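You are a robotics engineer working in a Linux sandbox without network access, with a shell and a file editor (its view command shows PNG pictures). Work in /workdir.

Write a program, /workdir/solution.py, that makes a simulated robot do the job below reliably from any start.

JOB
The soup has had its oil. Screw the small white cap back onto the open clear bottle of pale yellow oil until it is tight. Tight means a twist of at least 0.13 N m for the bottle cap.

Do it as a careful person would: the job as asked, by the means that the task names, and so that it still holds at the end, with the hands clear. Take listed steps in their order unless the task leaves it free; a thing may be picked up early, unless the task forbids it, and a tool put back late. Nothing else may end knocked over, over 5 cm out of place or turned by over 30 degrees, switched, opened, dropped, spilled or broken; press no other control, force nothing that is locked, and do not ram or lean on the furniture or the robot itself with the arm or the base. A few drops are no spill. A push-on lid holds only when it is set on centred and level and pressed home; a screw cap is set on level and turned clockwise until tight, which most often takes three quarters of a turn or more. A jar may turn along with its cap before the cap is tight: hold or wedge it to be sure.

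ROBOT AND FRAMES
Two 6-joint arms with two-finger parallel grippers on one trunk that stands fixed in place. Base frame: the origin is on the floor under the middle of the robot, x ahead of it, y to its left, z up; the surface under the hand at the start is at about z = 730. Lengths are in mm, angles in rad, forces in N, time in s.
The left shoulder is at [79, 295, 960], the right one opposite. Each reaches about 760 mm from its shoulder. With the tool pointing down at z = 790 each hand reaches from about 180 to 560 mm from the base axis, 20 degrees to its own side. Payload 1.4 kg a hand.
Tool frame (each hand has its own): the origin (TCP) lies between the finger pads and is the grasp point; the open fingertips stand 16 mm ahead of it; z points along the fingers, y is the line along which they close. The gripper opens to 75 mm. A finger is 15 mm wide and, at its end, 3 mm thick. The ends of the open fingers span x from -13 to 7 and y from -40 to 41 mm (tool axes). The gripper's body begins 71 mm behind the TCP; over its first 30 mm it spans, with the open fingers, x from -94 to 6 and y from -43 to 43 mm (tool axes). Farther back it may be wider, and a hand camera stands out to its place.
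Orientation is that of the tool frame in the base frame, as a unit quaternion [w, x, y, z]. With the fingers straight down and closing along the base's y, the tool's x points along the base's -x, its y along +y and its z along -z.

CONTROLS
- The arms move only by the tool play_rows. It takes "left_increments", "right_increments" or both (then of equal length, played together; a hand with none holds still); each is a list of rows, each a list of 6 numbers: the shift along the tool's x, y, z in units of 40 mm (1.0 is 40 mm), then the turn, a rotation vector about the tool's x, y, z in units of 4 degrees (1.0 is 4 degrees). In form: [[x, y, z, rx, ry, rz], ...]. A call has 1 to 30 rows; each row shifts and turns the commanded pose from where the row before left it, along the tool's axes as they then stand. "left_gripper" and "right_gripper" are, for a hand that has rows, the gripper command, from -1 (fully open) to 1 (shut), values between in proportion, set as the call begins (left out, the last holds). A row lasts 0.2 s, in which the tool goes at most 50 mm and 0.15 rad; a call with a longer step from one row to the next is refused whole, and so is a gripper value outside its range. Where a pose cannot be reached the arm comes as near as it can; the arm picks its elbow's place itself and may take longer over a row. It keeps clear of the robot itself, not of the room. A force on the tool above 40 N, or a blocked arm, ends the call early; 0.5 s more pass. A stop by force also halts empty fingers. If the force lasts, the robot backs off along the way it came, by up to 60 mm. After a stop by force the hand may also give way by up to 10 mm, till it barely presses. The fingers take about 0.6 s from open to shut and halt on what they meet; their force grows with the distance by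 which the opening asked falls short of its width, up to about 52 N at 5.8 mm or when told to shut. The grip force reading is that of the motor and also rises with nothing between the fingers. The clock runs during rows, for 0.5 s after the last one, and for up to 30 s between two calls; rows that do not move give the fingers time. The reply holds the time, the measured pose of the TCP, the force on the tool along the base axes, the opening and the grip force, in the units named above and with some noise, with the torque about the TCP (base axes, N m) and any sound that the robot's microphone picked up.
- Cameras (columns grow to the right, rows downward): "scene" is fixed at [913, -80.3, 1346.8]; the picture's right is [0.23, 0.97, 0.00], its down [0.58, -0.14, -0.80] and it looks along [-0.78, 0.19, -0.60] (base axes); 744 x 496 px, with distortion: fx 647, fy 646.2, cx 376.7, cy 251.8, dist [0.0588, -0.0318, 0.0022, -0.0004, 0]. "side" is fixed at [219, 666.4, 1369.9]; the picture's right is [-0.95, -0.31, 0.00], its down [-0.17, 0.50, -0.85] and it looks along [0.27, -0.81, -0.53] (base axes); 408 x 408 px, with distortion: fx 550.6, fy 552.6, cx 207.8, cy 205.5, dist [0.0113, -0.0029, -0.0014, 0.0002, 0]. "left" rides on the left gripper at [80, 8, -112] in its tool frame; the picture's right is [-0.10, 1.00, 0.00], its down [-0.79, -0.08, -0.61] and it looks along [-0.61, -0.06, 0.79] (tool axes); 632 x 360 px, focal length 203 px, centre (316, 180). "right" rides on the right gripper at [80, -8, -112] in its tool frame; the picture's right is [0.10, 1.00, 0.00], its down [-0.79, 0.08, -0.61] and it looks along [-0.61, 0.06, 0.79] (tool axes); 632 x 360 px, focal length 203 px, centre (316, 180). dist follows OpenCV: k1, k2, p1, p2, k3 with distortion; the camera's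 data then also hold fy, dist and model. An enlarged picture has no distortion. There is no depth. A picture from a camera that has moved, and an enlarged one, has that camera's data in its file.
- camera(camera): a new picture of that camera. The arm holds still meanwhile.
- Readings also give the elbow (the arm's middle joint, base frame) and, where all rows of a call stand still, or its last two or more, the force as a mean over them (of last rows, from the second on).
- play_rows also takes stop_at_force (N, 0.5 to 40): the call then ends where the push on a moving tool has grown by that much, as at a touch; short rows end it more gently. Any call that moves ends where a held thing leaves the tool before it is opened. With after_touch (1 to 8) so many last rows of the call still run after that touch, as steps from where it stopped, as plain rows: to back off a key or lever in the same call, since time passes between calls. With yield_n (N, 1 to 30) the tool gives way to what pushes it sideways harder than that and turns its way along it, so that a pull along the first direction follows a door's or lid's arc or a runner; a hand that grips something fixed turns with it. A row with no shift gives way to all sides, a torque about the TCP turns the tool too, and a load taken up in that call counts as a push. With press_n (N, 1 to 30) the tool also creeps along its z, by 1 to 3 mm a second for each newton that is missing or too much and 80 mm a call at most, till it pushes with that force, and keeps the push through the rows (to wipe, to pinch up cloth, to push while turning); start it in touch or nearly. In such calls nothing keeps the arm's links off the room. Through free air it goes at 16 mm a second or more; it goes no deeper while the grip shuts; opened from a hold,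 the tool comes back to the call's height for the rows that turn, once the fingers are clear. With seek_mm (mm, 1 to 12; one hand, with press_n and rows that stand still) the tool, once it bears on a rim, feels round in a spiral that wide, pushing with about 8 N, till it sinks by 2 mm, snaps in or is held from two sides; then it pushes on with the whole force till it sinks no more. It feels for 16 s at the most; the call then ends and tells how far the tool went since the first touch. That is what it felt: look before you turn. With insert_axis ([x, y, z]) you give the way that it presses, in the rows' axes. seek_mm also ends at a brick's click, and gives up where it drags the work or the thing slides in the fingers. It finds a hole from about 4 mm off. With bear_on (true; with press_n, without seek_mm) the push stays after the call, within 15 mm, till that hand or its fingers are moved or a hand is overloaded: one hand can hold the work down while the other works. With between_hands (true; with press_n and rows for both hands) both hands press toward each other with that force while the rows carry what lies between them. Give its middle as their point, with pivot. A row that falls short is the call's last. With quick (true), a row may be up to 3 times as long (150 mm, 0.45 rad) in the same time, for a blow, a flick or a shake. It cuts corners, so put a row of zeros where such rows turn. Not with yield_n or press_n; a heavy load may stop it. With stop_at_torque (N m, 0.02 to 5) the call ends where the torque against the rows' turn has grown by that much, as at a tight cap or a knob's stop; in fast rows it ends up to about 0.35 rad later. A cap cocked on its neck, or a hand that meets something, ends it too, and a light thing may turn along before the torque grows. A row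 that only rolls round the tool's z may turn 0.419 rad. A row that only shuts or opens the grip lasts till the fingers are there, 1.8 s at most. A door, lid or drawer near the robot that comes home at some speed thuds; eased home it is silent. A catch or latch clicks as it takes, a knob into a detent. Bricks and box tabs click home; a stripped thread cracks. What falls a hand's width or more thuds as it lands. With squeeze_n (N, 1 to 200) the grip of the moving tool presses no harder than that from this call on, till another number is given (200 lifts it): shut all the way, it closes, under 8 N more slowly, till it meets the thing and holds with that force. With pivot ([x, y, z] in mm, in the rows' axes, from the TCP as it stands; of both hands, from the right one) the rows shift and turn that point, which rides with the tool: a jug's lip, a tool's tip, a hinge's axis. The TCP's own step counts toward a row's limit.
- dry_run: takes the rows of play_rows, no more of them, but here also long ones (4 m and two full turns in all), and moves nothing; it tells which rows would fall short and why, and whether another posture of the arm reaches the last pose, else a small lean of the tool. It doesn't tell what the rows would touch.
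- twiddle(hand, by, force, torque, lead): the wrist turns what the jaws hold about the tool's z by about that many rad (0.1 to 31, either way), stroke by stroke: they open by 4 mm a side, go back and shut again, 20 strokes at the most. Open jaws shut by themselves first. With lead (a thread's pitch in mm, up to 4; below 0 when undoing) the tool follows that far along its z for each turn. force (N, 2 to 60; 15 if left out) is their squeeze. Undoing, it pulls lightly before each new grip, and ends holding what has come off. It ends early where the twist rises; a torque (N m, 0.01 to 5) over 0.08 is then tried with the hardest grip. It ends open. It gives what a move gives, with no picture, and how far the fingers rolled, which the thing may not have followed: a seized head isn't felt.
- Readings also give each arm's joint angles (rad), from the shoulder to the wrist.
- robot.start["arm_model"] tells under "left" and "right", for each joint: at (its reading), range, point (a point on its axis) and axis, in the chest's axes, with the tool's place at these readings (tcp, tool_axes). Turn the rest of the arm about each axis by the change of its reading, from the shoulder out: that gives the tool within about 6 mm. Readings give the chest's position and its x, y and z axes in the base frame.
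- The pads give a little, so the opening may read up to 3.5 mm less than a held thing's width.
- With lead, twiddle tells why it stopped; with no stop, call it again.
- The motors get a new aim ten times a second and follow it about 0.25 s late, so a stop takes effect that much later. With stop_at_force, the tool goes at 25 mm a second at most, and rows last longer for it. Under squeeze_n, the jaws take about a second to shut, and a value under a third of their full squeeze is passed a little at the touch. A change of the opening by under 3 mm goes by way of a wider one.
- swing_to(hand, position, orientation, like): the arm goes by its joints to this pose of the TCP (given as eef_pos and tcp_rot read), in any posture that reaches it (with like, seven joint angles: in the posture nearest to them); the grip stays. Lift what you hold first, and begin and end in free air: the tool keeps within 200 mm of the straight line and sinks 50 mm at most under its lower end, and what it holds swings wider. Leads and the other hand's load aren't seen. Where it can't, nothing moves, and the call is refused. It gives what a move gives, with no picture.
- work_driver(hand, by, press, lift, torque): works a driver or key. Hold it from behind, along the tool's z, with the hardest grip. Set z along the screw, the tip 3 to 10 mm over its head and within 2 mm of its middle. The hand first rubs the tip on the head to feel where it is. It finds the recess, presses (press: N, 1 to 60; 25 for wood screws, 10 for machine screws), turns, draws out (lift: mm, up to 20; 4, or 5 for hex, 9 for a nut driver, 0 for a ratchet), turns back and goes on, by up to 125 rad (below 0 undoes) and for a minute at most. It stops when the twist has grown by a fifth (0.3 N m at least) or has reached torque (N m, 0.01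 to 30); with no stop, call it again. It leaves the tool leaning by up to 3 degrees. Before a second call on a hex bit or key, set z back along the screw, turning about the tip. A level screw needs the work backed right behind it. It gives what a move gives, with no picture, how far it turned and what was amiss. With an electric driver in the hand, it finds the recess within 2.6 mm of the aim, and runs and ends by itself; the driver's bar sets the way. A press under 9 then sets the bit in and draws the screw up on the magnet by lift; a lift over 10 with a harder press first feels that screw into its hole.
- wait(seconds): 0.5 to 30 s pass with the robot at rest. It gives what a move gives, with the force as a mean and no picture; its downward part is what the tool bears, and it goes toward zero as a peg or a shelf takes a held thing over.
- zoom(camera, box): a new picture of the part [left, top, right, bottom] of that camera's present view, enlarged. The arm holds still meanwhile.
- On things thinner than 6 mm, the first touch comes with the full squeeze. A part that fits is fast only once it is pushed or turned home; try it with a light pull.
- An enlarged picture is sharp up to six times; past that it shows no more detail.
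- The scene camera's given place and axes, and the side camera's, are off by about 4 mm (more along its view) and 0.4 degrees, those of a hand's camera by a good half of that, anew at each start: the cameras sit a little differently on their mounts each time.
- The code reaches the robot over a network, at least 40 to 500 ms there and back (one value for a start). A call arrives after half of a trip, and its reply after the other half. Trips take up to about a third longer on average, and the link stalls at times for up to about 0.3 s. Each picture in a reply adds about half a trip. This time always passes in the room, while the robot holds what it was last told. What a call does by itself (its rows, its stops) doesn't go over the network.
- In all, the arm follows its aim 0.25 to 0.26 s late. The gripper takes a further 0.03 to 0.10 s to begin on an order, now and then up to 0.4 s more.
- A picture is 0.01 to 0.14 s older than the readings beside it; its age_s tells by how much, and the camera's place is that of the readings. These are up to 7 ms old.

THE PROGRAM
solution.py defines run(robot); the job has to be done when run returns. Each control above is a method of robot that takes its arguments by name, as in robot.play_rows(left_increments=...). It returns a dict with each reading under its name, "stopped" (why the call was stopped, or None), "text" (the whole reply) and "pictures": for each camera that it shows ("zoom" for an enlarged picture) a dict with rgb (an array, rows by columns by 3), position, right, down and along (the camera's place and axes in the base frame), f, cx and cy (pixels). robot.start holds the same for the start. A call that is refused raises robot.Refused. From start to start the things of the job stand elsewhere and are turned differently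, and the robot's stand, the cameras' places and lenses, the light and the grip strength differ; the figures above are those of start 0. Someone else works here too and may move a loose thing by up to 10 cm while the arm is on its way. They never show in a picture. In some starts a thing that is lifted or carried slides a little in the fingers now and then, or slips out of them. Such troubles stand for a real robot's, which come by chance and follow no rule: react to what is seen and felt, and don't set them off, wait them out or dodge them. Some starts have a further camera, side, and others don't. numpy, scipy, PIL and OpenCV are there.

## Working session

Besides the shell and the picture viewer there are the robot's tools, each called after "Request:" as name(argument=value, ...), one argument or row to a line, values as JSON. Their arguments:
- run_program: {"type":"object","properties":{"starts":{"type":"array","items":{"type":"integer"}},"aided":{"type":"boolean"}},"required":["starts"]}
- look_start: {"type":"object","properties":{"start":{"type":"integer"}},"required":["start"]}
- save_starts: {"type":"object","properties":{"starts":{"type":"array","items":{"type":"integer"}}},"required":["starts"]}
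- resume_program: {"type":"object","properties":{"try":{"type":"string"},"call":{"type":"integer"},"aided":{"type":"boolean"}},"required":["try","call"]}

Start 0 reads:
t: 0.0
left_eef_pos: [328.5, 221.4, 986.0]
left_tcp_rot: [0.003, -0.001, 1.0, 0.003]
left_force: [-0.3, 0.3, -0.3]
left_moment: [-0.03, 0.03, -0.01]
left_grip_width: 75.0
left_grip_force: 0.0
left_joint angles: [0.25, 0.187, 0.0, 1.597, 1.353, 1.578, 0.251]
left_elbow: [126.5, 284.2, 1218.5]
right_eef_pos: [260.1, -83.6, 985.8]
right_tcp_rot: [0.003, -0.002, 1.0, 0.001]
right_force: [-0.5, 0.0, 0.2]
right_moment: [-0.02, -0.03, 0.02]
right_grip_width: 74.8
right_grip_force: 0.0
right_joint angles: [0.728, 0.202, 0.0, 1.578, 1.356, 1.573, 0.723]
right_elbow: [113.8, -251.3, 1217.3]
chest position: [0.1, 0.0, 960.2]
chest axes: [[1.0, 0.0004, 0.0], [-0.0004, 1.0, 0.0], [0.0, 0.0, 1.0]]
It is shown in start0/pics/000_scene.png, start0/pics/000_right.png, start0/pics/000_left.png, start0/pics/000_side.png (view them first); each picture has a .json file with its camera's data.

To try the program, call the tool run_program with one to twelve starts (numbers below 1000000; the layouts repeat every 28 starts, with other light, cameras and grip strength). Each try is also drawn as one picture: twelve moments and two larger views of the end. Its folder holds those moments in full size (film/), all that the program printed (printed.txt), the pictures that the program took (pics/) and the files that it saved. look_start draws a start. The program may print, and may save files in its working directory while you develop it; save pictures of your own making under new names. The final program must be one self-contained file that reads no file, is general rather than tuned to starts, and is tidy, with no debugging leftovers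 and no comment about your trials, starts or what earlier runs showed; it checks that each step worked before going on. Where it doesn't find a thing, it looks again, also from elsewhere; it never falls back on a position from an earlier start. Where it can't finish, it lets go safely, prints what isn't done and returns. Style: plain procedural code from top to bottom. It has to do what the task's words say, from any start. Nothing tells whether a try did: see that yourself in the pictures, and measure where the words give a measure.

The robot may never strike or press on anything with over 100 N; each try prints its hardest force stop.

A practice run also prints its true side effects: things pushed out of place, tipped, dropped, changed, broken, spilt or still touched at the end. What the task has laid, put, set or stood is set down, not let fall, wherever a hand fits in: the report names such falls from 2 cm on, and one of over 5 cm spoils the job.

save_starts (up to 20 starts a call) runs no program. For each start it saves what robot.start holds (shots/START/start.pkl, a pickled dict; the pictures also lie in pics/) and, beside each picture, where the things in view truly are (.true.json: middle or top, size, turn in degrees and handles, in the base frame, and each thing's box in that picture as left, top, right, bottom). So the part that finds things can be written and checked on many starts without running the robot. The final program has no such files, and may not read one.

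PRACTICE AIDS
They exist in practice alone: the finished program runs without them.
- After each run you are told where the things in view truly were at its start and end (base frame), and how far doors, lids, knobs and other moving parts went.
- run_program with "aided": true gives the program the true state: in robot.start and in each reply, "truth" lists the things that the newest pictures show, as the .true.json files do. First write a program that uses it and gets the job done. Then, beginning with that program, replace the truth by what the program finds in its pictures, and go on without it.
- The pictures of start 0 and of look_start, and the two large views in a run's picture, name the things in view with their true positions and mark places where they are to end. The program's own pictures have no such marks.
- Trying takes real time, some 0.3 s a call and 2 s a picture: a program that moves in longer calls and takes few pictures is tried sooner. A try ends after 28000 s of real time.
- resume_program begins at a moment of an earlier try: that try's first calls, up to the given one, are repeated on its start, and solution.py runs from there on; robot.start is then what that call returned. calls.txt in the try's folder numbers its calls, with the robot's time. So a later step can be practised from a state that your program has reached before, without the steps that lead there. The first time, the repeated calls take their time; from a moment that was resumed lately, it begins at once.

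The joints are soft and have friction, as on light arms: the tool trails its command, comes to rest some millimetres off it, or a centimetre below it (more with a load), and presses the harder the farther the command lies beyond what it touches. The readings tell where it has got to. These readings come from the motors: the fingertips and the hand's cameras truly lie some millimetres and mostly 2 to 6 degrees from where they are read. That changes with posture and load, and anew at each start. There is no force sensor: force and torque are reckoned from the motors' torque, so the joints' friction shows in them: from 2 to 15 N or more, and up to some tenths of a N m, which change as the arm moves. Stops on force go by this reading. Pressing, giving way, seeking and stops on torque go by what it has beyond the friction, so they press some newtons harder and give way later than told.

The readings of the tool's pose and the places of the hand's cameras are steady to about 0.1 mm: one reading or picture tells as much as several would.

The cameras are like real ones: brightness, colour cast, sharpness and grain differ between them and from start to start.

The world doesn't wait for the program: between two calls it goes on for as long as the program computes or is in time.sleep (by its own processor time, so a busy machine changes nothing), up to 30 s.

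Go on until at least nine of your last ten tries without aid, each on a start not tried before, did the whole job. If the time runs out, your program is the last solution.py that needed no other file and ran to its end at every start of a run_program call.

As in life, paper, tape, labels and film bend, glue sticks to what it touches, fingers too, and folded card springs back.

```bash
cd /workdir; ls -laR . | head -50; cat start0/pics/*.json; nproc; python3 -V; pip list 2>/dev/null
```

```text
.:
total 16
drwxr-xr-x  4 agent agent 4096 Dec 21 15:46 .
drwxr-xr-x 22 root  root  4096 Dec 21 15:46 ..
drwxr-xr-x  2 agent agent 4096 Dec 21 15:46 pics
drwxr-xr-x  3 agent agent 4096 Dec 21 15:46 start0

./pics:
total 8
drwxr-xr-x 2 agent agent 4096 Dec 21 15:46 .
drwxr-xr-x 4 agent agent 4096 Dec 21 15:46 ..

./start0:
total 12
drwxr-xr-x 3 agent agent 4096 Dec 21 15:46 .
drwxr-xr-x 4 agent agent 4096 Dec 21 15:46 ..
drwxr-xr-x 2 agent agent 4096 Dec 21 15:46 pics

./start0/pics:
total 1436
drwxr-xr-x 2 agent agent   4096 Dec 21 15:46 .
drwxr-xr-x 3 agent agent   4096 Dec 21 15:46 ..
-rw-r--r-- 1 agent agent    195 Jan  1  1970 000_left.json
-rw-r--r-- 1 agent agent 356013 Jan  1  1970 000_left.png
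-rw-r--r-- 1 agent agent    194 Jan  1  1970 000_right.json
-rw-r--r-- 1 agent agent 324783 Jan  1  1970 000_right.png
-rw-r--r-- 1 agent agent    274 Jan  1  1970 000_scene.json
-rw-r--r-- 1 agent agent 493931 Jan  1  1970 000_scene.png
-rw-r--r-- 1 agent agent    275 Jan  1  1970 000_side.json
-rw-r--r-- 1 agent agent 264767 Jan  1  1970 000_side.png
{"position": [249.0, 228.0, 1098.0], "right": [0.095, 0.9954, 0.0066], "down": [0.7827, -0.0788, 0.6174], "along": [0.615, -0.0535, -0.7866], "f": 202.9, "cx": 316.0, "cy": 180.0, "age_s": 0.092}{"position": [179.7, -92.1, 1098.2], "right": [-0.1017, 0.9948, 0.002], "down": [0.7831, 0.0788, 0.6169], "along": [0.6136, 0.0643, -0.787], "f": 202.9, "cx": 316.0, "cy": 180.0, "age_s": 0.098}{"position": [913.0, -80.3, 1346.8], "right": [0.2324, 0.9726, 0.0], "down": [0.5841, -0.1396, -0.7996], "along": [-0.7777, 0.1858, -0.6006], "f": 647.0, "cx": 376.7, "cy": 251.8, "fy": 646.2, "dist": [0.0588, -0.0318, 0.0022, -0.0004, 0], "model": "radial", "age_s": 0.097}{"position": [219.0, 666.4, 1369.9], "right": [-0.9495, -0.3138, 0.0], "down": [-0.1663, 0.503, -0.8481], "along": [0.2662, -0.8053, -0.5298], "f": 550.6, "cx": 207.8, "cy": 205.5, "fy": 552.6, "dist": [0.0113, -0.0029, -0.0014, 0.0002, 0], "model": "radial", "age_s": 0.083}2
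Python 3.13.15
```

View /workdir/start0/pics/000_scene.png

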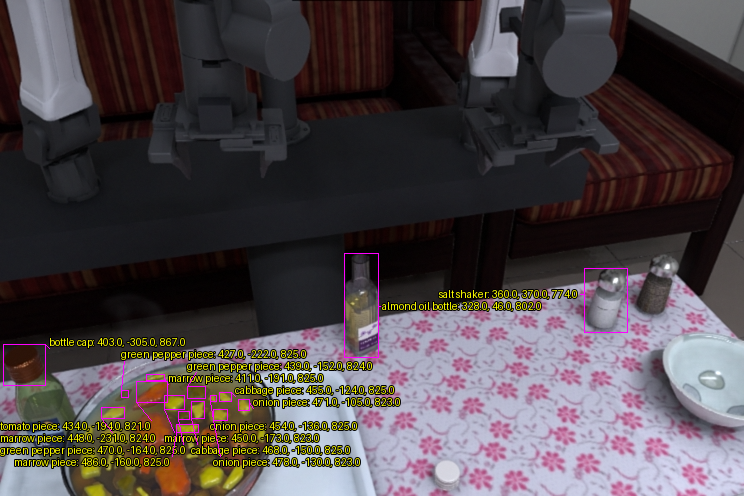

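View /workdir/start0/pics/000_right.png

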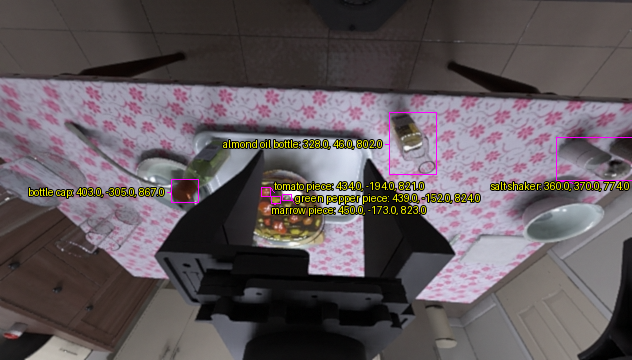

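View /workdir/start0/pics/000_left.png

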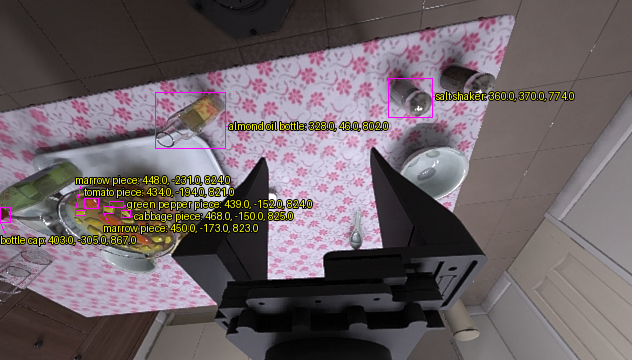

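View /workdir/start0/pics/000_side.png

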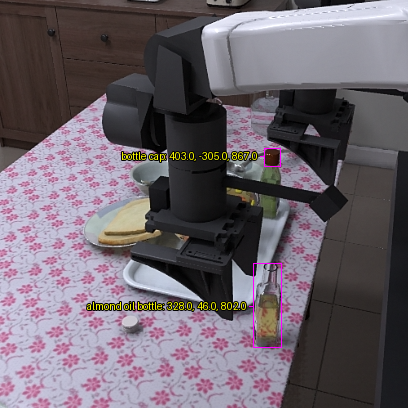

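Request:
save_starts(
  starts=[0,1,2,3,4,5,6,7,8,9,10,11,12,13,14,15,16,17,18,19],
)

```text
shots/0: start.pkl, pics/000_scene.true.json, pics/000_right.true.json, pics/000_left.true.json, pics/000_side.true.json
shots/1: start.pkl, pics/000_scene.true.json, pics/000_right.true.json, pics/000_left.true.json, pics/000_side.true.json
shots/2: start.pkl, pics/000_scene.true.json, pics/000_right.true.json, pics/000_left.true.json, pics/000_side.true.json
shots/3: start.pkl, pics/000_scene.true.json, pics/000_right.true.json, pics/000_left.true.json, pics/000_side.true.json
shots/4: start.pkl, pics/000_scene.true.json, pics/000_right.true.json, pics/000_left.true.json, pics/000_side.true.json
shots/5: start.pkl, pics/000_scene.true.json, pics/000_right.true.json, pics/000_left.true.json, pics/000_side.true.json
shots/6: start.pkl, pics/000_scene.true.json, pics/000_right.true.json, pics/000_left.true.json, pics/000_side.true.json
shots/7: start.pkl, pics/000_scene.true.json, pics/000_right.true.json, pics/000_left.true.json, pics/000_side.true.json
shots/8: start.pkl, pics/000_scene.true.json, pics/000_right.true.json, pics/000_left.true.json, pics/000_side.true.json
shots/9: start.pkl, pics/000_scene.true.json, pics/000_right.true.json, pics/000_left.true.json, pics/000_side.true.json
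shots/10: start.pkl, pics/000_scene.true.json, pics/000_right.true.json, pics/000_left.true.json, pics/000_side.true.json
shots/11: start.pkl, pics/000_scene.true.json, pics/000_right.true.json, pics/000_left.true.json, pics/000_side.true.json
shots/12: start.pkl, pics/000_scene.true.json, pics/000_right.true.json, pics/000_left.true.json, pics/000_side.true.json
shots/13: start.pkl, pics/000_scene.true.json, pics/000_right.true.json, pics/000_left.true.json, pics/000_side.true.json
shots/14: start.pkl, pics/000_scene.true.json, pics/000_right.true.json, pics/000_left.true.json, pics/000_side.true.json
shots/15: start.pkl, pics/000_scene.true.json, pics/000_right.true.json, pics/000_left.true.json, pics/000_side.true.json
shots/16: start.pkl, pics/000_scene.true.json, pics/000_right.true.json, pics/000_left.true.json, pics/000_side.true.json
shots/17: start.pkl, pics/000_scene.true.json, pics/000_right.true.json, pics/000_left.true.json, pics/000_side.true.json
shots/18: start.pkl, pics/000_scene.true.json, pics/000_right.true.json, pics/000_left.true.json, pics/000_side.true.json
shots/19: start.pkl, pics/000_scene.true.json, pics/000_right.true.json, pics/000_left.true.json, pics/000_side.true.json
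```

```bash
cd /workdir; ls shots shots/0 shots/0/pics; cat shots/0/pics/*scene.true.json; python3 -c "
import numpy, scipy, cv2, PIL
print(numpy.__version__, scipy.__version__, cv2.__version__, PIL.__version__)
import pickle
d=pickle.load(open('shots/0/start.pkl','rb'))
for k,v in d.items():
    if k=='pictures':
        for c,p in v.items(): print(c,{a:(b if a!='rgb' else b.shape) for a,b in p.items()})
    else: print(k,v)
"; free -g; python3 -c "import torch" ; python3 -c "import sklearn"; python3 -c "import matplotlib"; which gcc g++ cc
```

```text
shots:
0
1
10
11
12
13
14
15
16
17
18
19
2
3
4
5
6
7
8
9

shots/0:
pics
start.pkl

shots/0/pics:
000_left.json
000_left.png
000_left.true.json
000_right.json
000_right.png
000_right.true.json
000_scene.json
000_scene.png
000_scene.true.json
000_side.json
000_side.png
000_side.true.json
{"time_s": 0.0, "things": [{"name": "almond oil bottle", "centre": [328.0, 46.0, 802.0], "size": [36.0, 36.0, 144.0], "yaw": 109.0, "tilt": 0, "foot_top_z": [730.0, 874.0], "box": [344, 253, 378, 357]}, {"name": "marrow piece", "centre": [411.0, -191.0, 825.0], "size": [25.0, 8.0, 6.0], "yaw": 90.0, "tilt": 4, "foot_top_z": [821.0, 828.0], "box": [146, 374, 164, 380]}, {"name": "green pepper piece", "centre": [439.0, -152.0, 824.0], "size": [30.0, 25.0, 6.0], "yaw": 90.0, "tilt": 1, "foot_top_z": [821.0, 827.0], "box": [187, 386, 205, 398]}, {"name": "cabbage piece", "centre": [455.0, -124.0, 825.0], "size": [14.0, 14.0, 4.0], "yaw": 90.0, "tilt": 1, "foot_top_z": [823.0, 828.0], "box": [219, 392, 231, 401]}, {"name": "onion piece", "centre": [454.0, -136.0, 825.0], "size": [10.0, 16.0, 5.0], "yaw": 90.0, "tilt": 5, "foot_top_z": [822.0, 828.0], "box": [210, 395, 216, 401]}, {"name": "tomato piece", "centre": [434.0, -194.0, 821.0], "size":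 [38.0, 28.0, 12.0], "yaw": 90.0, "tilt": 1, "foot_top_z": [815.0, 828.0], "box": [136, 381, 167, 402]}, {"name": "marrow piece", "centre": [450.0, -173.0, 823.0], "size": [21.0, 22.0, 11.0], "yaw": 90.0, "tilt": 8, "foot_top_z": [816.0, 831.0], "box": [164, 395, 184, 409]}, {"name": "salt shaker", "centre": [360.0, 370.0, 774.0], "size": [42.0, 42.0, 88.0], "yaw": 100.0, "tilt": 0, "foot_top_z": [730.0, 818.0], "box": [584, 268, 627, 332]}, {"name": "green pepper piece", "centre": [427.0, -222.0, 825.0], "size": [17.0, 13.0, 4.0], "yaw": 90.0, "tilt": 2, "foot_top_z": [823.0, 827.0], "box": [121, 390, 128, 397]}, {"name": "onion piece", "centre": [471.0, -105.0, 823.0], "size": [16.0, 22.0, 10.0], "yaw": 90.0, "tilt": 7, "foot_top_z": [816.0, 830.0], "box": [238, 399, 249, 410]}, {"name": "cabbage piece", "centre": [468.0, -150.0, 825.0], "size": [13.0, 21.0, 5.0], "yaw": 90.0, "tilt": 1, "foot_top_z": [823.0, 828.0], "box": [191, 401, 204, 418]}, {"name": "green pepper piece", "centre": [470.0, -164.0, 825.0], "size": [14.0, 11.0, 4.0], "yaw": 90.0, "tilt": 2, "foot_top_z": [823.0, 827.0], "box": [178, 411, 189, 419]}, {"name": "onion piece", "centre": [478.0, -130.0, 823.0], "size": [20.0, 22.0, 8.0], "yaw": 90.0, "tilt": 1, "foot_top_z": [819.0, 827.0], "box": [213, 409, 227, 420]}, {"name": "bottle cap", "centre": [403.0, -305.0, 867.0], "size": [30.0, 29.0, 25.0], "yaw": 87.0, "tilt": 0, "foot_top_z": [854.0, 879.0], "box": [3, 344, 45, 385]}, {"name": "marrow piece", "centre": [448.0, -231.0, 824.0], "size": [25.0, 16.0, 8.0], "yaw": 90.0, "tilt": 2, "foot_top_z": [819.0, 828.0], "box": [101, 407, 124, 418]}, {"name": "marrow piece", "centre": [486.0, -160.0, 825.0], "size": [21.0, 14.0, 6.0], "yaw": 90.0, "tilt": 0, "foot_top_z": [822.0, 828.0], "box": [176, 424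, 198, 432]}]}2.3.5 1.16.1 4.12.0 12.3.0
stopped None
text t: 0.0
left_eef_pos: [328.5, 221.4, 986.0]
left_tcp_rot: [0.003, -0.001, 1.0, 0.003]
left_force: [-0.3, 0.3, -0.3]
left_moment: [-0.03, 0.03, -0.01]
left_grip_width: 75.0
left_grip_force: 0.0
left_joint angles: [0.25, 0.187, 0.0, 1.597, 1.353, 1.578, 0.251]
left_elbow: [126.5, 284.2, 1218.5]
right_eef_pos: [260.1, -83.6, 985.8]
right_tcp_rot: [0.003, -0.002, 1.0, 0.001]
right_force: [-0.5, 0.0, 0.2]
right_moment: [-0.02, -0.03, 0.02]
right_grip_width: 74.8
right_grip_force: 0.0
right_joint angles: [0.728, 0.202, 0.0, 1.578, 1.356, 1.573, 0.723]
right_elbow: [113.8, -251.3, 1217.3]
chest position: [0.1, 0.0, 960.2]
chest axes: [[1.0, 0.0004, 0.0], [-0.0004, 1.0, 0.0], [0.0, 0.0, 1.0]]
t 0.0
left_eef_pos [328.5, 221.4, 986.0]
left_tcp_rot [0.003, -0.001, 1.0, 0.003]
left_force [-0.3, 0.3, -0.3]
left_moment [-0.03, 0.03, -0.01]
left_grip_width 75.0
left_grip_force 0.0
left_joint angles [0.25, 0.187, 0.0, 1.597, 1.353, 1.578, 0.251]
left_elbow [126.5, 284.2, 1218.5]
right_eef_pos [260.1, -83.6, 985.8]
right_tcp_rot [0.003, -0.002, 1.0, 0.001]
right_force [-0.5, 0.0, 0.2]
right_moment [-0.02, -0.03, 0.02]
right_grip_width 74.8
right_grip_force 0.0
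right_joint angles [0.728, 0.202, 0.0, 1.578, 1.356, 1.573, 0.723]
right_elbow [113.8, -251.3, 1217.3]
chest position [0.1, 0.0, 960.2]
chest axes [[1.0, 0.0004, 0.0], [-0.0004, 1.0, 0.0], [0.0, 0.0, 1.0]]
scene {'position': array([ 913. ,  -80.3, 1346.8]), 'right': array([0.2324, 0.9726, 0.    ]), 'down': array([ 0.5841, -0.1396, -0.7996]), 'along': array([-0.7777,  0.1858, -0.6006]), 'f': 647.0, 'cx': 376.7, 'cy': 251.8, 'fy': 646.2, 'dist': array([ 0.0588, -0.0318,  0.0022, -0.0004,  0.    ]), 'model': 'radial', 'age_s': 0.097, 'rgb': (496, 744, 3)}
right {'position': array([ 179.7,  -92.1, 1098.2]), 'right': array([-0.1017,  0.9948,  0.002 ]), 'down': array([0.7831, 0.0788, 0.6169]), 'along': array([ 0.6136,  0.0643, -0.787 ]), 'f': 202.9, 'cx': 316.0, 'cy': 180.0, 'age_s': 0.098, 'rgb': (360, 632, 3)}
left {'position': array([ 249.,  228., 1098.]), 'right': array([0.095 , 0.9954, 0.0066]), 'down': array([ 0.7827, -0.0788,  0.6174]), 'along': array([ 0.615 , -0.0535, -0.7866]), 'f': 202.9, 'cx': 316.0, 'cy': 180.0, 'age_s': 0.092, 'rgb': (360, 632, 3)}
side {'position': array([ 219. ,  666.4, 1369.9]), 'right': array([-0.9495, -0.3138,  0.    ]), 'down': array([-0.1663,  0.503 , -0.8481]), 'along': array([ 0.2662, -0.8053, -0.5298]), 'f': 550.6, 'cx': 207.8, 'cy': 205.5, 'fy': 552.6, 'dist': array([ 0.0113, -0.0029, -0.0014,  0.0002,  0.    ]), 'model': 'radial', 'age_s': 0.083, 'rgb': (408, 408, 3)}
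arm_model {'left': {'at': [0.24976, 0.1864, 0.0, 1.59645, 1.35333, 1.57778, 0.25168], 'range': [[-2.58309, 3.01942], [-1.53589, 2.05949], [0.0, 0.0], [0.03491, 3.05433], [-1.53589, 1.53589], [0.03491, 3.10669], [-2.05949, 2.05949]], 'point': [[60.0, 300.0, -40.9], [79.4, 295.0, 0.0], [79.4, 295.0, 0.0], [126.8, 282.9, 259.4], [371.1, 220.6, 266.5], [409.7, 210.8, 192.8], [371.7, 220.7, 157.2]], 'axis': [[0.0, 0.0, -1.0], [0.2472, 0.969, 0.0], [0.0, 0.0, 0.0], [0.2472, 0.969, 0.0], [0.2472, 0.969, 0.0], [0.9689, -0.2472, 0.0054], [-0.007, -0.0054, 1.0]], 'slides': [False, False, False, False, False, False, False], 'tcp': [328.6, 221.3, 25.9], 'tool_axes': [[-1.0, -0.0019, -0.007], [-0.0019, 1.0, 0.0054], [0.007, 0.0054, -1.0]]}, 'right': {'at': [0.7271, 0.20176, 0.0, 1.57778, 1.35682, 1.57307, 0.72326], 'range': [[-2.58309, 3.01942], [-1.53589, 2.05949], [0.0, 0.0], [0.03491, 3.05433], [-1.53589, 1.53589], [0.03491, 3.10669], [-2.05949, 2.05949]], 'point': [[60.0, -300.0, -40.9], [74.9, -286.7, 0.0], [74.9, -286.7, 0.0], [114.5, -251.5, 258.6], [302.8, -84.0, 266.6], [332.7, -57.5, 192.8], [303.3, -83.6, 157.3]], 'axis': [[0.0, 0.0, 1.0], [-0.6646, 0.7472, 0.0], [0.0, 0.0, 0.0], [-0.6646, 0.7472, 0.0], [-0.6646, 0.7472, 0.0], [-0.7471, -0.6646, -0.0053], [0.0054, 0.0018, -1.0]], 'slides': [False, False, False, False, False, False, False], 'tcp': [260.0, -83.6, 26.0], 'tool_axes': [[-1.0, -0.0038, -0.0054], [-0.0038, 1.0, 0.0018], [0.0054, 0.0018, -1.0]]}}
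               total        used        free      shared  buff/cache   available
Mem:               3           0           3           0           0           3
Swap:              0           0           0Traceback (most recent call last):
  File "<string>", line 1, in <module>
    import torch
ModuleNotFoundError: No module named 'torch'
Traceback (most recent call last):
  File "<string>", line 1, in <module>
    import sklearn
ModuleNotFoundError: No module named 'sklearn'
Traceback (most recent call last):
  File "<string>", line 1, in <module>
    import matplotlib
ModuleNotFoundError: No module named 'matplotlib'
which: no gcc in (/usr/local/sbin:/usr/local/bin:/usr/sbin:/usr/bin:/sbin:/bin)
which: no g++ in (/usr/local/sbin:/usr/local/bin:/usr/sbin:/usr/bin:/sbin:/bin)
which: no cc in (/usr/local/sbin:/usr/local/bin:/usr/sbin:/usr/bin:/sbin:/bin)
```

Request:
save_starts(
  starts=[20,21,22,23,24,25,26,27,28,29,30,31,32,33,34,35,36,37,38,39],
)

```text
shots/20: start.pkl, pics/000_scene.true.json, pics/000_right.true.json, pics/000_left.true.json, pics/000_side.true.json
shots/21: start.pkl, pics/000_scene.true.json, pics/000_right.true.json, pics/000_left.true.json, pics/000_side.true.json
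shots/22: start.pkl, pics/000_scene.true.json, pics/000_right.true.json, pics/000_left.true.json, pics/000_side.true.json
shots/23: start.pkl, pics/000_scene.true.json, pics/000_right.true.json, pics/000_left.true.json, pics/000_side.true.json
shots/24: start.pkl, pics/000_scene.true.json, pics/000_right.true.json, pics/000_left.true.json, pics/000_side.true.json
shots/25: start.pkl, pics/000_scene.true.json, pics/000_right.true.json, pics/000_left.true.json, pics/000_side.true.json
shots/26: start.pkl, pics/000_scene.true.json, pics/000_right.true.json, pics/000_left.true.json, pics/000_side.true.json
shots/27: start.pkl, pics/000_scene.true.json, pics/000_right.true.json, pics/000_left.true.json, pics/000_side.true.json
shots/28: start.pkl, pics/000_scene.true.json, pics/000_right.true.json, pics/000_left.true.json, pics/000_side.true.json
shots/29: start.pkl, pics/000_scene.true.json, pics/000_right.true.json, pics/000_left.true.json, pics/000_side.true.json
shots/30: start.pkl, pics/000_scene.true.json, pics/000_right.true.json, pics/000_left.true.json, pics/000_side.true.json
shots/31: start.pkl, pics/000_scene.true.json, pics/000_right.true.json, pics/000_left.true.json, pics/000_side.true.json
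shots/32: start.pkl, pics/000_scene.true.json, pics/000_right.true.json, pics/000_left.true.json, pics/000_side.true.json
shots/33: start.pkl, pics/000_scene.true.json, pics/000_right.true.json, pics/000_left.true.json, pics/000_side.true.json
shots/34: start.pkl, pics/000_scene.true.json, pics/000_right.true.json, pics/000_left.true.json, pics/000_side.true.json
shots/35: start.pkl, pics/000_scene.true.json, pics/000_right.true.json, pics/000_left.true.json, pics/000_side.true.json
shots/36: start.pkl, pics/000_scene.true.json, pics/000_right.true.json, pics/000_left.true.json, pics/000_side.true.json
shots/37: start.pkl, pics/000_scene.true.json, pics/000_right.true.json, pics/000_left.true.json, pics/000_side.true.json
shots/38: start.pkl, pics/000_scene.true.json, pics/000_right.true.json, pics/000_left.true.json, pics/000_side.true.json
shots/39: start.pkl, pics/000_scene.true.json, pics/000_right.true.json, pics/000_left.true.json, pics/000_side.true.json
```

```bash
cd /workdir; mkdir -p dev v; cat > dev/common.py <<'E'
import pickle, json, numpy as np, cv2, os, glob
def load(s): return pickle.load(open(f'/workdir/shots/{s}/start.pkl','rb'))
def truth(s):
    T={}
    for f in glob.glob(f'/workdir/shots/{s}/pics/*.true.json'):
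        cam=f.split('_')[-1].split('.')[0]
        for t in json.load(open(f))['things']:
            k=(t['name'],tuple(t['centre']))
            T.setdefault(k,dict(t,boxes={}))['boxes'][cam]=t['box']
    return list(T.values())
def sheet(ims,cols,name):
    h=max(i.shape[0] for i in ims); w=max(i.shape[1] for i in ims)
    rows=(len(ims)+cols-1)//cols
    S=np.zeros((rows*h,cols*w,3),np.uint8)
    for k,i in enumerate(ims):
        S[k//cols*h:k//cols*h+i.shape[0],k%cols*w:k%cols*w+i.shape[1]]=i
    cv2.imwrite(name,S[:,:,::-1])
E
cd dev; python3 -c "
from common import *
for s in range(40):
    d=load(s)
    print(s,list(d['pictures']),d['left_eef_pos'],d['right_eef_pos'],d['pictures']['scene']['position'],d['pictures']['scene']['rgb'].shape, d['pictures']['scene']['f'])
    for t in truth(s):
        if 'piece' not in t['name'] and ('cap' in t['name'] or 'oil' in t['name']): print('    ',t['name'],t['centre'],t['size'],t['foot_top_z'],list(t['boxes']))
for k in range(0,28,6):
    ims=[]
    for s in range(k,k+6):
        i=load(s)['pictures']['scene']['rgb'].copy(); cv2.putText(i,str(s),(5,25),0,0.9,(255,255,0),2); ims.append(i)
    sheet(ims,2,f'../v/scene{k}.png')
"
```

```text
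0 ['scene', 'right', 'left', 'side'] [328.5, 221.4, 986.0] [260.1, -83.6, 985.8] [ 913.   -80.3 1346.8] (496, 744, 3) 647.0Traceback (most recent call last):
  File "<string>", line 6, in <module>
    for t in truth(s):
             ~~~~~^^^
  File "/workdir/dev/common.py", line 9, in truth
    T.setdefault(k,dict(t,boxes={}))['boxes'][cam]=t['box']
                                                   ~^^^^^^^
KeyError: 'box'
```

```bash
cd /workdir/dev; sed -i "s/=t\['box'\]/=t.get('box')/" common.py; python3 -c "
from common import *
for s in range(40):
    d=load(s)
    print(s,list(d['pictures']),d['left_eef_pos'],d['right_eef_pos'],d['pictures']['scene']['position'],d['pictures']['scene']['rgb'].shape, d['pictures']['scene']['f'])
    for t in truth(s):
        if 'piece' not in t['name'] and ('cap' in t['name'] or 'oil' in t['name']): print('    ',t['name'],t['centre'],t.get('size'),t.get('foot_top_z'),list(t['boxes']))
for k in range(0,28,6):
    ims=[]
    for s in range(k,k+6):
        i=load(s)['pictures']['scene']['rgb'].copy(); cv2.putText(i,str(s),(5,25),0,0.9,(255,255,0),2); ims.append(i)
    sheet(ims,2,f'../v/scene{k}.png')
"
```

```text
0 ['scene', 'right', 'left', 'side'] [328.5, 221.4, 986.0] [260.1, -83.6, 985.8] [ 913.   -80.3 1346.8] (496, 744, 3) 647.0
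     almond oil bottle [328.0, 46.0, 802.0] [36.0, 36.0, 144.0] [730.0, 874.0] ['side', 'scene', 'right', 'left']
     bottle cap [403.0, -305.0, 867.0] [30.0, 29.0, 25.0] [854.0, 879.0] ['side', 'scene', 'right', 'left']
1 ['scene', 'right', 'left', 'side'] [250.7, 105.7, 1031.4] [306.4, -134.1, 985.7] [ 963.1 -122.2 1395.1] (496, 744, 3) 633.1
     almond oil bottle [394.0, 6.0, 802.0] [36.0, 36.0, 144.0] [730.0, 874.0] ['side', 'scene', 'right', 'left']
     bottle cap [453.0, -305.0, 867.0] [30.0, 29.0, 25.0] [854.0, 879.0] ['side', 'scene', 'right', 'left']
2 ['scene', 'right', 'left', 'side'] [325.4, 223.9, 988.7] [265.1, -67.1, 1009.5] [ 883.1 -265.5 1351.3] (496, 744, 3) 661.8
     almond oil bottle [501.0, 11.0, 805.0] [36.0, 36.0, 144.0] [733.0, 877.0] ['side', 'scene', 'right', 'left']
     bottle cap [452.0, -256.0, 867.0] [30.0, 29.0, 25.0] [854.0, 879.0] ['side', 'scene', 'right', 'left']
3 ['scene', 'right', 'left', 'side'] [309.3, 121.6, 986.6] [310.4, -121.6, 986.6] [ 991.8 -152.7 1326.3] (496, 744, 3) 661.8
     almond oil bottle [379.0, -23.0, 802.0] [36.0, 36.0, 144.0] [730.0, 874.0] ['side', 'scene', 'right', 'left']
     bottle cap [452.0, -306.0, 867.0] [30.0, 29.0, 25.0] [854.0, 879.0] ['side', 'scene', 'right', 'left']
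4 ['scene', 'right', 'left', 'side'] [294.0, 157.9, 985.5] [315.6, -111.0, 985.9] [ 972.5 -126.7 1349.8] (496, 744, 3) 645.3
     almond oil bottle [431.0, 77.0, 802.0] [36.0, 36.0, 144.0] [730.0, 874.0] ['side', 'scene', 'right', 'left']
     bottle cap [453.0, -305.0, 867.0] [30.0, 29.0, 25.0] [854.0, 879.0] ['side', 'scene', 'right', 'left']
5 ['scene', 'right', 'left', 'side'] [324.5, 224.1, 985.7] [313.0, -112.4, 986.0] [1025.4  200.7 1070. ] (496, 744, 3) 647.8
     almond oil bottle [400.0, 44.0, 802.0] [36.0, 36.0, 144.0] [730.0, 874.0] ['side', 'scene', 'right', 'left']
     bottle cap [402.0, -306.0, 867.0] [30.0, 29.0, 25.0] [854.0, 879.0] ['side', 'scene', 'right', 'left']
6 ['scene', 'right', 'left', 'side'] [294.1, 160.3, 986.0] [315.6, -105.7, 986.8] [1282.8   25.  1543. ] (496, 744, 3) 661.8
     almond oil bottle [474.0, 31.0, 802.0] [36.0, 36.0, 144.0] [730.0, 874.0] ['side', 'scene', 'right', 'left']
     bottle cap [453.0, -305.0, 867.0] [30.0, 29.0, 25.0] [854.0, 879.0] ['side', 'scene', 'right', 'left']
7 ['scene', 'right', 'left', 'side'] [306.8, 135.5, 988.7] [288.0, -167.2, 1025.4] [ 983.   -25.8 1306.7] (496, 744, 3) 661.8
     almond oil bottle [530.0, -76.0, 805.0] [36.0, 36.0, 144.0] [733.0, 877.0] ['side', 'scene', 'right', 'left']
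     bottle cap [403.0, -355.0, 867.0] [30.0, 29.0, 25.0] [854.0, 879.0] ['side', 'scene', 'right', 'left']
8 ['scene', 'right', 'left', 'side'] [292.9, 162.5, 986.2] [316.1, -106.8, 985.7] [ 856.6  167.5 1425.8] (496, 744, 3) 561.9
     almond oil bottle [334.0, 5.0, 802.0] [36.0, 36.0, 144.0] [730.0, 874.0] ['side', 'scene', 'right', 'left']
9 ['scene', 'right', 'left', 'side'] [300.8, 146.3, 986.3] [317.3, -104.2, 985.9] [1144.6 -272.6 1648.1] (496, 744, 3) 661.8
     almond oil bottle [483.0, 60.0, 802.0] [36.0, 36.0, 144.0] [730.0, 874.0] ['side', 'scene', 'right', 'left']
     bottle cap [452.0, -306.0, 867.0] [30.0, 29.0, 25.0] [854.0, 879.0] ['side', 'scene', 'right', 'left']
10 ['scene', 'right', 'left', 'side'] [264.5, 63.2, 986.3] [332.4, -212.4, 986.1] [1125.7  -76.  1767.5] (496, 744, 3) 661.8
     almond oil bottle [350.0, -102.0, 802.0] [36.0, 36.0, 144.0] [730.0, 874.0] ['side', 'scene', 'right', 'left']
     bottle cap [452.0, -306.0, 867.0] [30.0, 29.0, 25.0] [854.0, 879.0] ['side', 'scene', 'right', 'left']
     olive oil bottle [452.0, -306.0, 804.0] [39.0, 39.0, 143.0] [733.0, 876.0] ['side', 'scene', 'right', 'left']
11 ['scene', 'right', 'left', 'side'] [310.8, 123.3, 986.5] [263.3, -73.3, 985.6] [ 161.6  617.5 1383.4] (496, 744, 3) 661.8
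     almond oil bottle [326.0, -16.0, 802.0] [36.0, 36.0, 144.0] [730.0, 874.0] ['side', 'scene', 'right', 'left']
12 ['scene', 'right', 'left', 'side'] [308.0, 248.2, 1009.4] [267.4, -67.8, 989.5] [1130.9  145.  1723.2] (496, 744, 3) 661.8
     almond oil bottle [367.0, 72.0, 802.0] [36.0, 36.0, 144.0] [730.0, 874.0] ['side', 'scene', 'right', 'left']
     bottle cap [453.0, -255.0, 867.0] [30.0, 29.0, 25.0] [854.0, 879.0] ['side', 'scene', 'right', 'left']
     olive oil bottle [453.0, -255.0, 804.0] [39.0, 39.0, 143.0] [733.0, 876.0] ['side', 'scene', 'right', 'left']
13 ['scene', 'right', 'left', 'side'] [283.6, 176.5, 1022.8] [260.2, -81.5, 1023.5] [ 697.5 -389.2 1420. ] (496, 744, 3) 661.8
     almond oil bottle [451.0, 98.0, 802.0] [36.0, 36.0, 144.0] [730.0, 874.0] ['side', 'scene', 'right', 'left']
     bottle cap [452.0, -306.0, 867.0] [30.0, 29.0, 25.0] [854.0, 879.0] ['side', 'scene', 'right', 'left']
14 ['scene', 'right', 'left', 'side'] [319.1, 233.5, 985.5] [267.8, -56.0, 985.5] [1191.2  256.1 1637.2] (496, 744, 3) 661.8
     almond oil bottle [394.0, 61.0, 802.0] [36.0, 36.0, 144.0] [730.0, 874.0] ['side', 'scene', 'right', 'left']
     bottle cap [453.0, -255.0, 867.0] [30.0, 29.0, 25.0] [854.0, 879.0] ['side', 'scene', 'right', 'left']
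15 ['scene', 'right', 'left', 'side'] [323.7, 224.8, 985.7] [262.1, -79.0, 986.0] [1254.7 -240.4 1574.2] (496, 744, 3) 661.8
     almond oil bottle [550.0, 93.0, 802.0] [36.0, 36.0, 144.0] [730.0, 874.0] ['side', 'scene', 'right', 'left']
     bottle cap [502.0, -256.0, 867.0] [30.0, 29.0, 25.0] [854.0, 879.0] ['side', 'scene', 'right', 'left']
     olive oil bottle [502.0, -256.0, 804.0] [39.0, 39.0, 143.0] [733.0, 876.0] ['side', 'scene', 'right', 'left']
16 ['scene', 'right', 'left', 'side'] [292.7, 161.6, 986.0] [310.9, -123.6, 1006.1] [ 900.1  242.6 1440.4] (496, 744, 3) 539.1
     almond oil bottle [355.0, -12.0, 802.0] [36.0, 36.0, 144.0] [730.0, 874.0] ['side', 'scene', 'right', 'left']
     bottle cap [452.0, -256.0, 867.0] [30.0, 29.0, 25.0] [854.0, 879.0] ['side', 'scene', 'right', 'left']
     olive oil bottle [452.0, -256.0, 804.0] [39.0, 39.0, 143.0] [733.0, 876.0] ['side', 'scene', 'right', 'left']
17 ['scene', 'right', 'left', 'side'] [285.4, 272.8, 985.2] [271.4, -11.8, 985.7] [ 313.  -338.2 1437.5] (496, 744, 3) 661.8
     almond oil bottle [466.0, 131.0, 802.0] [36.0, 36.0, 144.0] [730.0, 874.0] ['side', 'scene', 'right', 'left']
     bottle cap [403.0, -255.0, 867.0] [30.0, 29.0, 25.0] [854.0, 879.0] ['side', 'scene', 'right', 'left']
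18 ['scene', 'right', 'left', 'side'] [295.9, 154.6, 1008.6] [308.7, -135.5, 989.6] [ 991.3  124.9 1363.8] (496, 744, 3) 585.0
     almond oil bottle [389.0, -31.0, 802.0] [36.0, 36.0, 144.0] [730.0, 874.0] ['side', 'scene', 'right', 'left']
     bottle cap [453.0, -255.0, 867.0] [30.0, 29.0, 25.0] [854.0, 879.0] ['side', 'scene', 'right', 'left']
     olive oil bottle [453.0, -255.0, 804.0] [39.0, 39.0, 143.0] [733.0, 876.0] ['side', 'scene', 'right', 'left']
19 ['scene', 'right', 'left', 'side'] [289.6, 168.2, 988.6] [266.8, -58.5, 988.8] [ 486.6  584.1 1422.2] (496, 744, 3) 661.8
     almond oil bottle [412.0, 24.0, 805.0] [36.0, 36.0, 144.0] [733.0, 877.0] ['side', 'scene', 'right', 'left']
     bottle cap [402.0, -256.0, 867.0] [30.0, 29.0, 25.0] [854.0, 879.0] ['side', 'scene', 'right', 'left']
20 ['scene', 'right', 'left', 'side'] [237.6, 314.9, 1015.9] [317.7, -348.3, 982.2] [1106.  -494.7 1677.2] (496, 744, 3) 661.8
     almond oil bottle [371.0, 105.0, 802.0] [36.0, 36.0, 144.0] [730.0, 874.0] ['side', 'scene', 'right', 'left']
     bottle cap [354.0, 410.0, 738.0] [26.0, 26.0, 16.0] [730.0, 746.0] ['side', 'scene', 'right', 'left']
21 ['scene', 'right', 'left', 'side'] [259.5, 91.2, 1028.8] [290.5, -163.7, 988.8] [1197.9  -68.4 1608.9] (496, 744, 3) 661.8
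     almond oil bottle [494.0, -78.0, 805.0] [36.0, 36.0, 144.0] [733.0, 877.0] ['side', 'scene', 'right', 'left']
     bottle cap [403.0, -355.0, 867.0] [30.0, 29.0, 25.0] [854.0, 879.0] ['side', 'scene', 'right', 'left']
22 ['scene', 'right', 'left', 'side'] [257.7, 89.5, 1022.2] [300.9, -141.5, 985.5] [ 776.2  625.7 1726.7] (496, 744, 3) 661.8
     almond oil bottle [318.0, -73.0, 802.0] [36.0, 36.0, 144.0] [730.0, 874.0] ['side', 'scene', 'right', 'left']
     bottle cap [403.0, -305.0, 867.0] [30.0, 29.0, 25.0] [854.0, 879.0] ['side', 'scene', 'right', 'left']
23 ['scene', 'right', 'left', 'side'] [333.3, 209.2, 985.9] [266.5, -56.7, 986.4] [ 310.4 -430.5 1399.8] (496, 744, 3) 661.8
     almond oil bottle [478.0, 30.0, 802.0] [36.0, 36.0, 144.0] [730.0, 874.0] ['side', 'scene', 'right', 'left']
     bottle cap [403.0, -305.0, 867.0] [30.0, 29.0, 25.0] [854.0, 879.0] ['side', 'scene', 'right', 'left']
24 ['scene', 'right', 'left', 'side'] [283.9, 175.0, 1021.8] [267.0, -61.7, 985.8] [ 796.8 -398.9 1357.9] (496, 744, 3) 661.8
     almond oil bottle [366.0, 61.0, 802.0] [36.0, 36.0, 144.0] [730.0, 874.0] ['side', 'scene', 'right', 'left']
     bottle cap [453.0, -255.0, 867.0] [30.0, 29.0, 25.0] [854.0, 879.0] ['side', 'scene', 'right', 'left']
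25 ['scene', 'right', 'left', 'side'] [291.4, 160.7, 989.2] [251.7, -102.2, 1023.3] [ 872.4  569.  1740.9] (496, 744, 3) 661.8
     almond oil bottle [469.0, -35.0, 805.0] [36.0, 36.0, 144.0] [733.0, 877.0] ['side', 'scene', 'right', 'left']
     bottle cap [452.0, -306.0, 867.0] [30.0, 29.0, 25.0] [854.0, 879.0] ['side', 'scene', 'right', 'left']
26 ['scene', 'right', 'left', 'side'] [306.9, 128.9, 989.4] [248.0, -110.8, 1023.0] [ 945.7  200.3 1382.7] (496, 744, 3) 654.1
     almond oil bottle [568.0, -34.0, 805.0] [36.0, 36.0, 144.0] [733.0, 877.0] ['side', 'scene', 'right', 'left']
     bottle cap [453.0, -305.0, 867.0] [30.0, 29.0, 25.0] [854.0, 879.0] ['side', 'scene', 'right', 'left']
27 ['scene', 'right', 'left', 'side'] [293.7, 159.7, 986.0] [267.0, -59.8, 1018.0] [1255.   103.6 1568.4] (496, 744, 3) 661.8
     almond oil bottle [404.0, 75.0, 802.0] [36.0, 36.0, 144.0] [730.0, 874.0] ['side', 'scene', 'right', 'left']
     bottle cap [452.0, -306.0, 867.0] [30.0, 29.0, 25.0] [854.0, 879.0] ['side', 'scene', 'right', 'left']
28 ['scene', 'right', 'left', 'side'] [288.6, 169.7, 986.0] [265.6, -74.4, 1018.2] [ 797.9  245.1 1472. ] (496, 744, 3) 557.1
     almond oil bottle [328.0, 46.0, 802.0] [36.0, 36.0, 144.0] [730.0, 874.0] ['side', 'scene', 'right', 'left']
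     bottle cap [402.0, -306.0, 867.0] [30.0, 29.0, 25.0] [854.0, 879.0] ['side', 'scene', 'right', 'left']
29 ['scene', 'right', 'left', 'side'] [285.9, 170.8, 985.4] [308.5, -127.7, 985.7] [1182.1  -99.1 1664.7] (496, 744, 3) 661.8
     almond oil bottle [394.0, 6.0, 802.0] [36.0, 36.0, 144.0] [730.0, 874.0] ['side', 'scene', 'right', 'left']
     bottle cap [453.0, -305.0, 867.0] [30.0, 29.0, 25.0] [854.0, 879.0] ['side', 'scene', 'right', 'left']
30 ['scene', 'right', 'left', 'side'] [288.4, 169.3, 988.8] [265.9, -62.6, 989.0] [ 383.2  641.  1339.7] (496, 744, 3) 661.8
     almond oil bottle [501.0, 11.0, 805.0] [36.0, 36.0, 144.0] [733.0, 877.0] ['side', 'scene', 'right', 'left']
     bottle cap [452.0, -256.0, 867.0] [30.0, 29.0, 25.0] [854.0, 879.0] ['side', 'scene', 'right', 'left']
     olive oil bottle [452.0, -256.0, 804.0] [39.0, 39.0, 143.0] [733.0, 876.0] ['side', 'scene', 'right', 'left']
31 ['scene', 'right', 'left', 'side'] [298.6, 146.1, 986.5] [299.3, -146.1, 1017.5] [ 976.   -89.9 1370.9] (496, 744, 3) 611.3
     almond oil bottle [379.0, -23.0, 802.0] [36.0, 36.0, 144.0] [730.0, 874.0] ['side', 'scene', 'right', 'left']
     bottle cap [452.0, -306.0, 867.0] [30.0, 29.0, 25.0] [854.0, 879.0] ['side', 'scene', 'right', 'left']
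32 ['scene', 'right', 'left', 'side'] [318.3, 233.1, 985.7] [269.6, -36.3, 986.2] [ 974.1  284.2 1309.8] (496, 744, 3) 622.6
     almond oil bottle [431.0, 77.0, 802.0] [36.0, 36.0, 144.0] [730.0, 874.0] ['side', 'scene', 'right', 'left']
33 ['scene', 'right', 'left', 'side'] [334.2, 209.1, 985.9] [257.9, -84.9, 1007.1] [1233.3  179.5 1515.7] (496, 744, 3) 661.8
     almond oil bottle [400.0, 44.0, 802.0] [36.0, 36.0, 144.0] [730.0, 874.0] ['side', 'scene', 'right', 'left']
     bottle cap [403.0, -305.0, 867.0] [30.0, 29.0, 25.0] [854.0, 879.0] ['side', 'scene', 'right', 'left']
34 ['scene', 'right', 'left', 'side'] [296.7, 151.8, 1024.2] [264.9, -66.8, 986.2] [ 968.9  225.8 1331.5] (496, 744, 3) 620.3
     almond oil bottle [474.0, 31.0, 802.0] [36.0, 36.0, 144.0] [730.0, 874.0] ['side', 'scene', 'right', 'left']
     bottle cap [452.0, -306.0, 867.0] [30.0, 29.0, 25.0] [854.0, 879.0] ['side', 'scene', 'right', 'left']
35 ['scene', 'right', 'left', 'side'] [259.9, 89.3, 1008.9] [291.5, -162.8, 988.8] [1141.5  166.1 1648.1] (496, 744, 3) 661.8
     almond oil bottle [530.0, -76.0, 805.0] [36.0, 36.0, 144.0] [733.0, 877.0] ['side', 'scene', 'right', 'left']
     bottle cap [403.0, -355.0, 867.0] [30.0, 29.0, 25.0] [854.0, 879.0] ['side', 'scene', 'right', 'left']
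36 ['scene', 'right', 'left', 'side'] [301.5, 143.4, 986.4] [260.9, -79.7, 985.6] [ 905.9  120.4 1374.7] (496, 744, 3) 575.2
     almond oil bottle [334.0, 5.0, 802.0] [36.0, 36.0, 144.0] [730.0, 874.0] ['side', 'scene', 'right', 'left']
37 ['scene', 'right', 'left', 'side'] [293.4, 158.6, 1020.0] [263.4, -73.5, 985.6] [ 990.1  -60.3 1327.5] (496, 744, 3) 651.5
     almond oil bottle [483.0, 60.0, 802.0] [36.0, 36.0, 144.0] [730.0, 874.0] ['side', 'scene', 'right', 'left']
     bottle cap [453.0, -305.0, 867.0] [30.0, 29.0, 25.0] [854.0, 879.0] ['side', 'scene', 'right', 'left']
38 ['scene', 'right', 'left', 'side'] [262.0, 73.6, 986.2] [286.3, -170.9, 1018.7] [ 978.8   63.7 1379.5] (496, 744, 3) 567.7
     almond oil bottle [350.0, -102.0, 802.0] [36.0, 36.0, 144.0] [730.0, 874.0] ['side', 'scene', 'right', 'left']
     bottle cap [452.0, -306.0, 867.0] [30.0, 29.0, 25.0] [854.0, 879.0] ['side', 'scene', 'right', 'left']
     olive oil bottle [452.0, -306.0, 804.0] [39.0, 39.0, 143.0] [733.0, 876.0] ['side', 'scene', 'right', 'left']
39 ['scene', 'right', 'left', 'side'] [288.3, 171.8, 1032.2] [262.1, -78.0, 985.4] [1104.2  147.2 1691.3] (496, 744, 3) 661.8
     almond oil bottle [326.0, -16.0, 802.0] [36.0, 36.0, 144.0] [730.0, 874.0] ['side', 'scene', 'right', 'left']
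     bottle cap [402.0, -306.0, 867.0] [30.0, 29.0, 25.0] [854.0, 879.0] ['side', 'scene', 'right', 'left']
```

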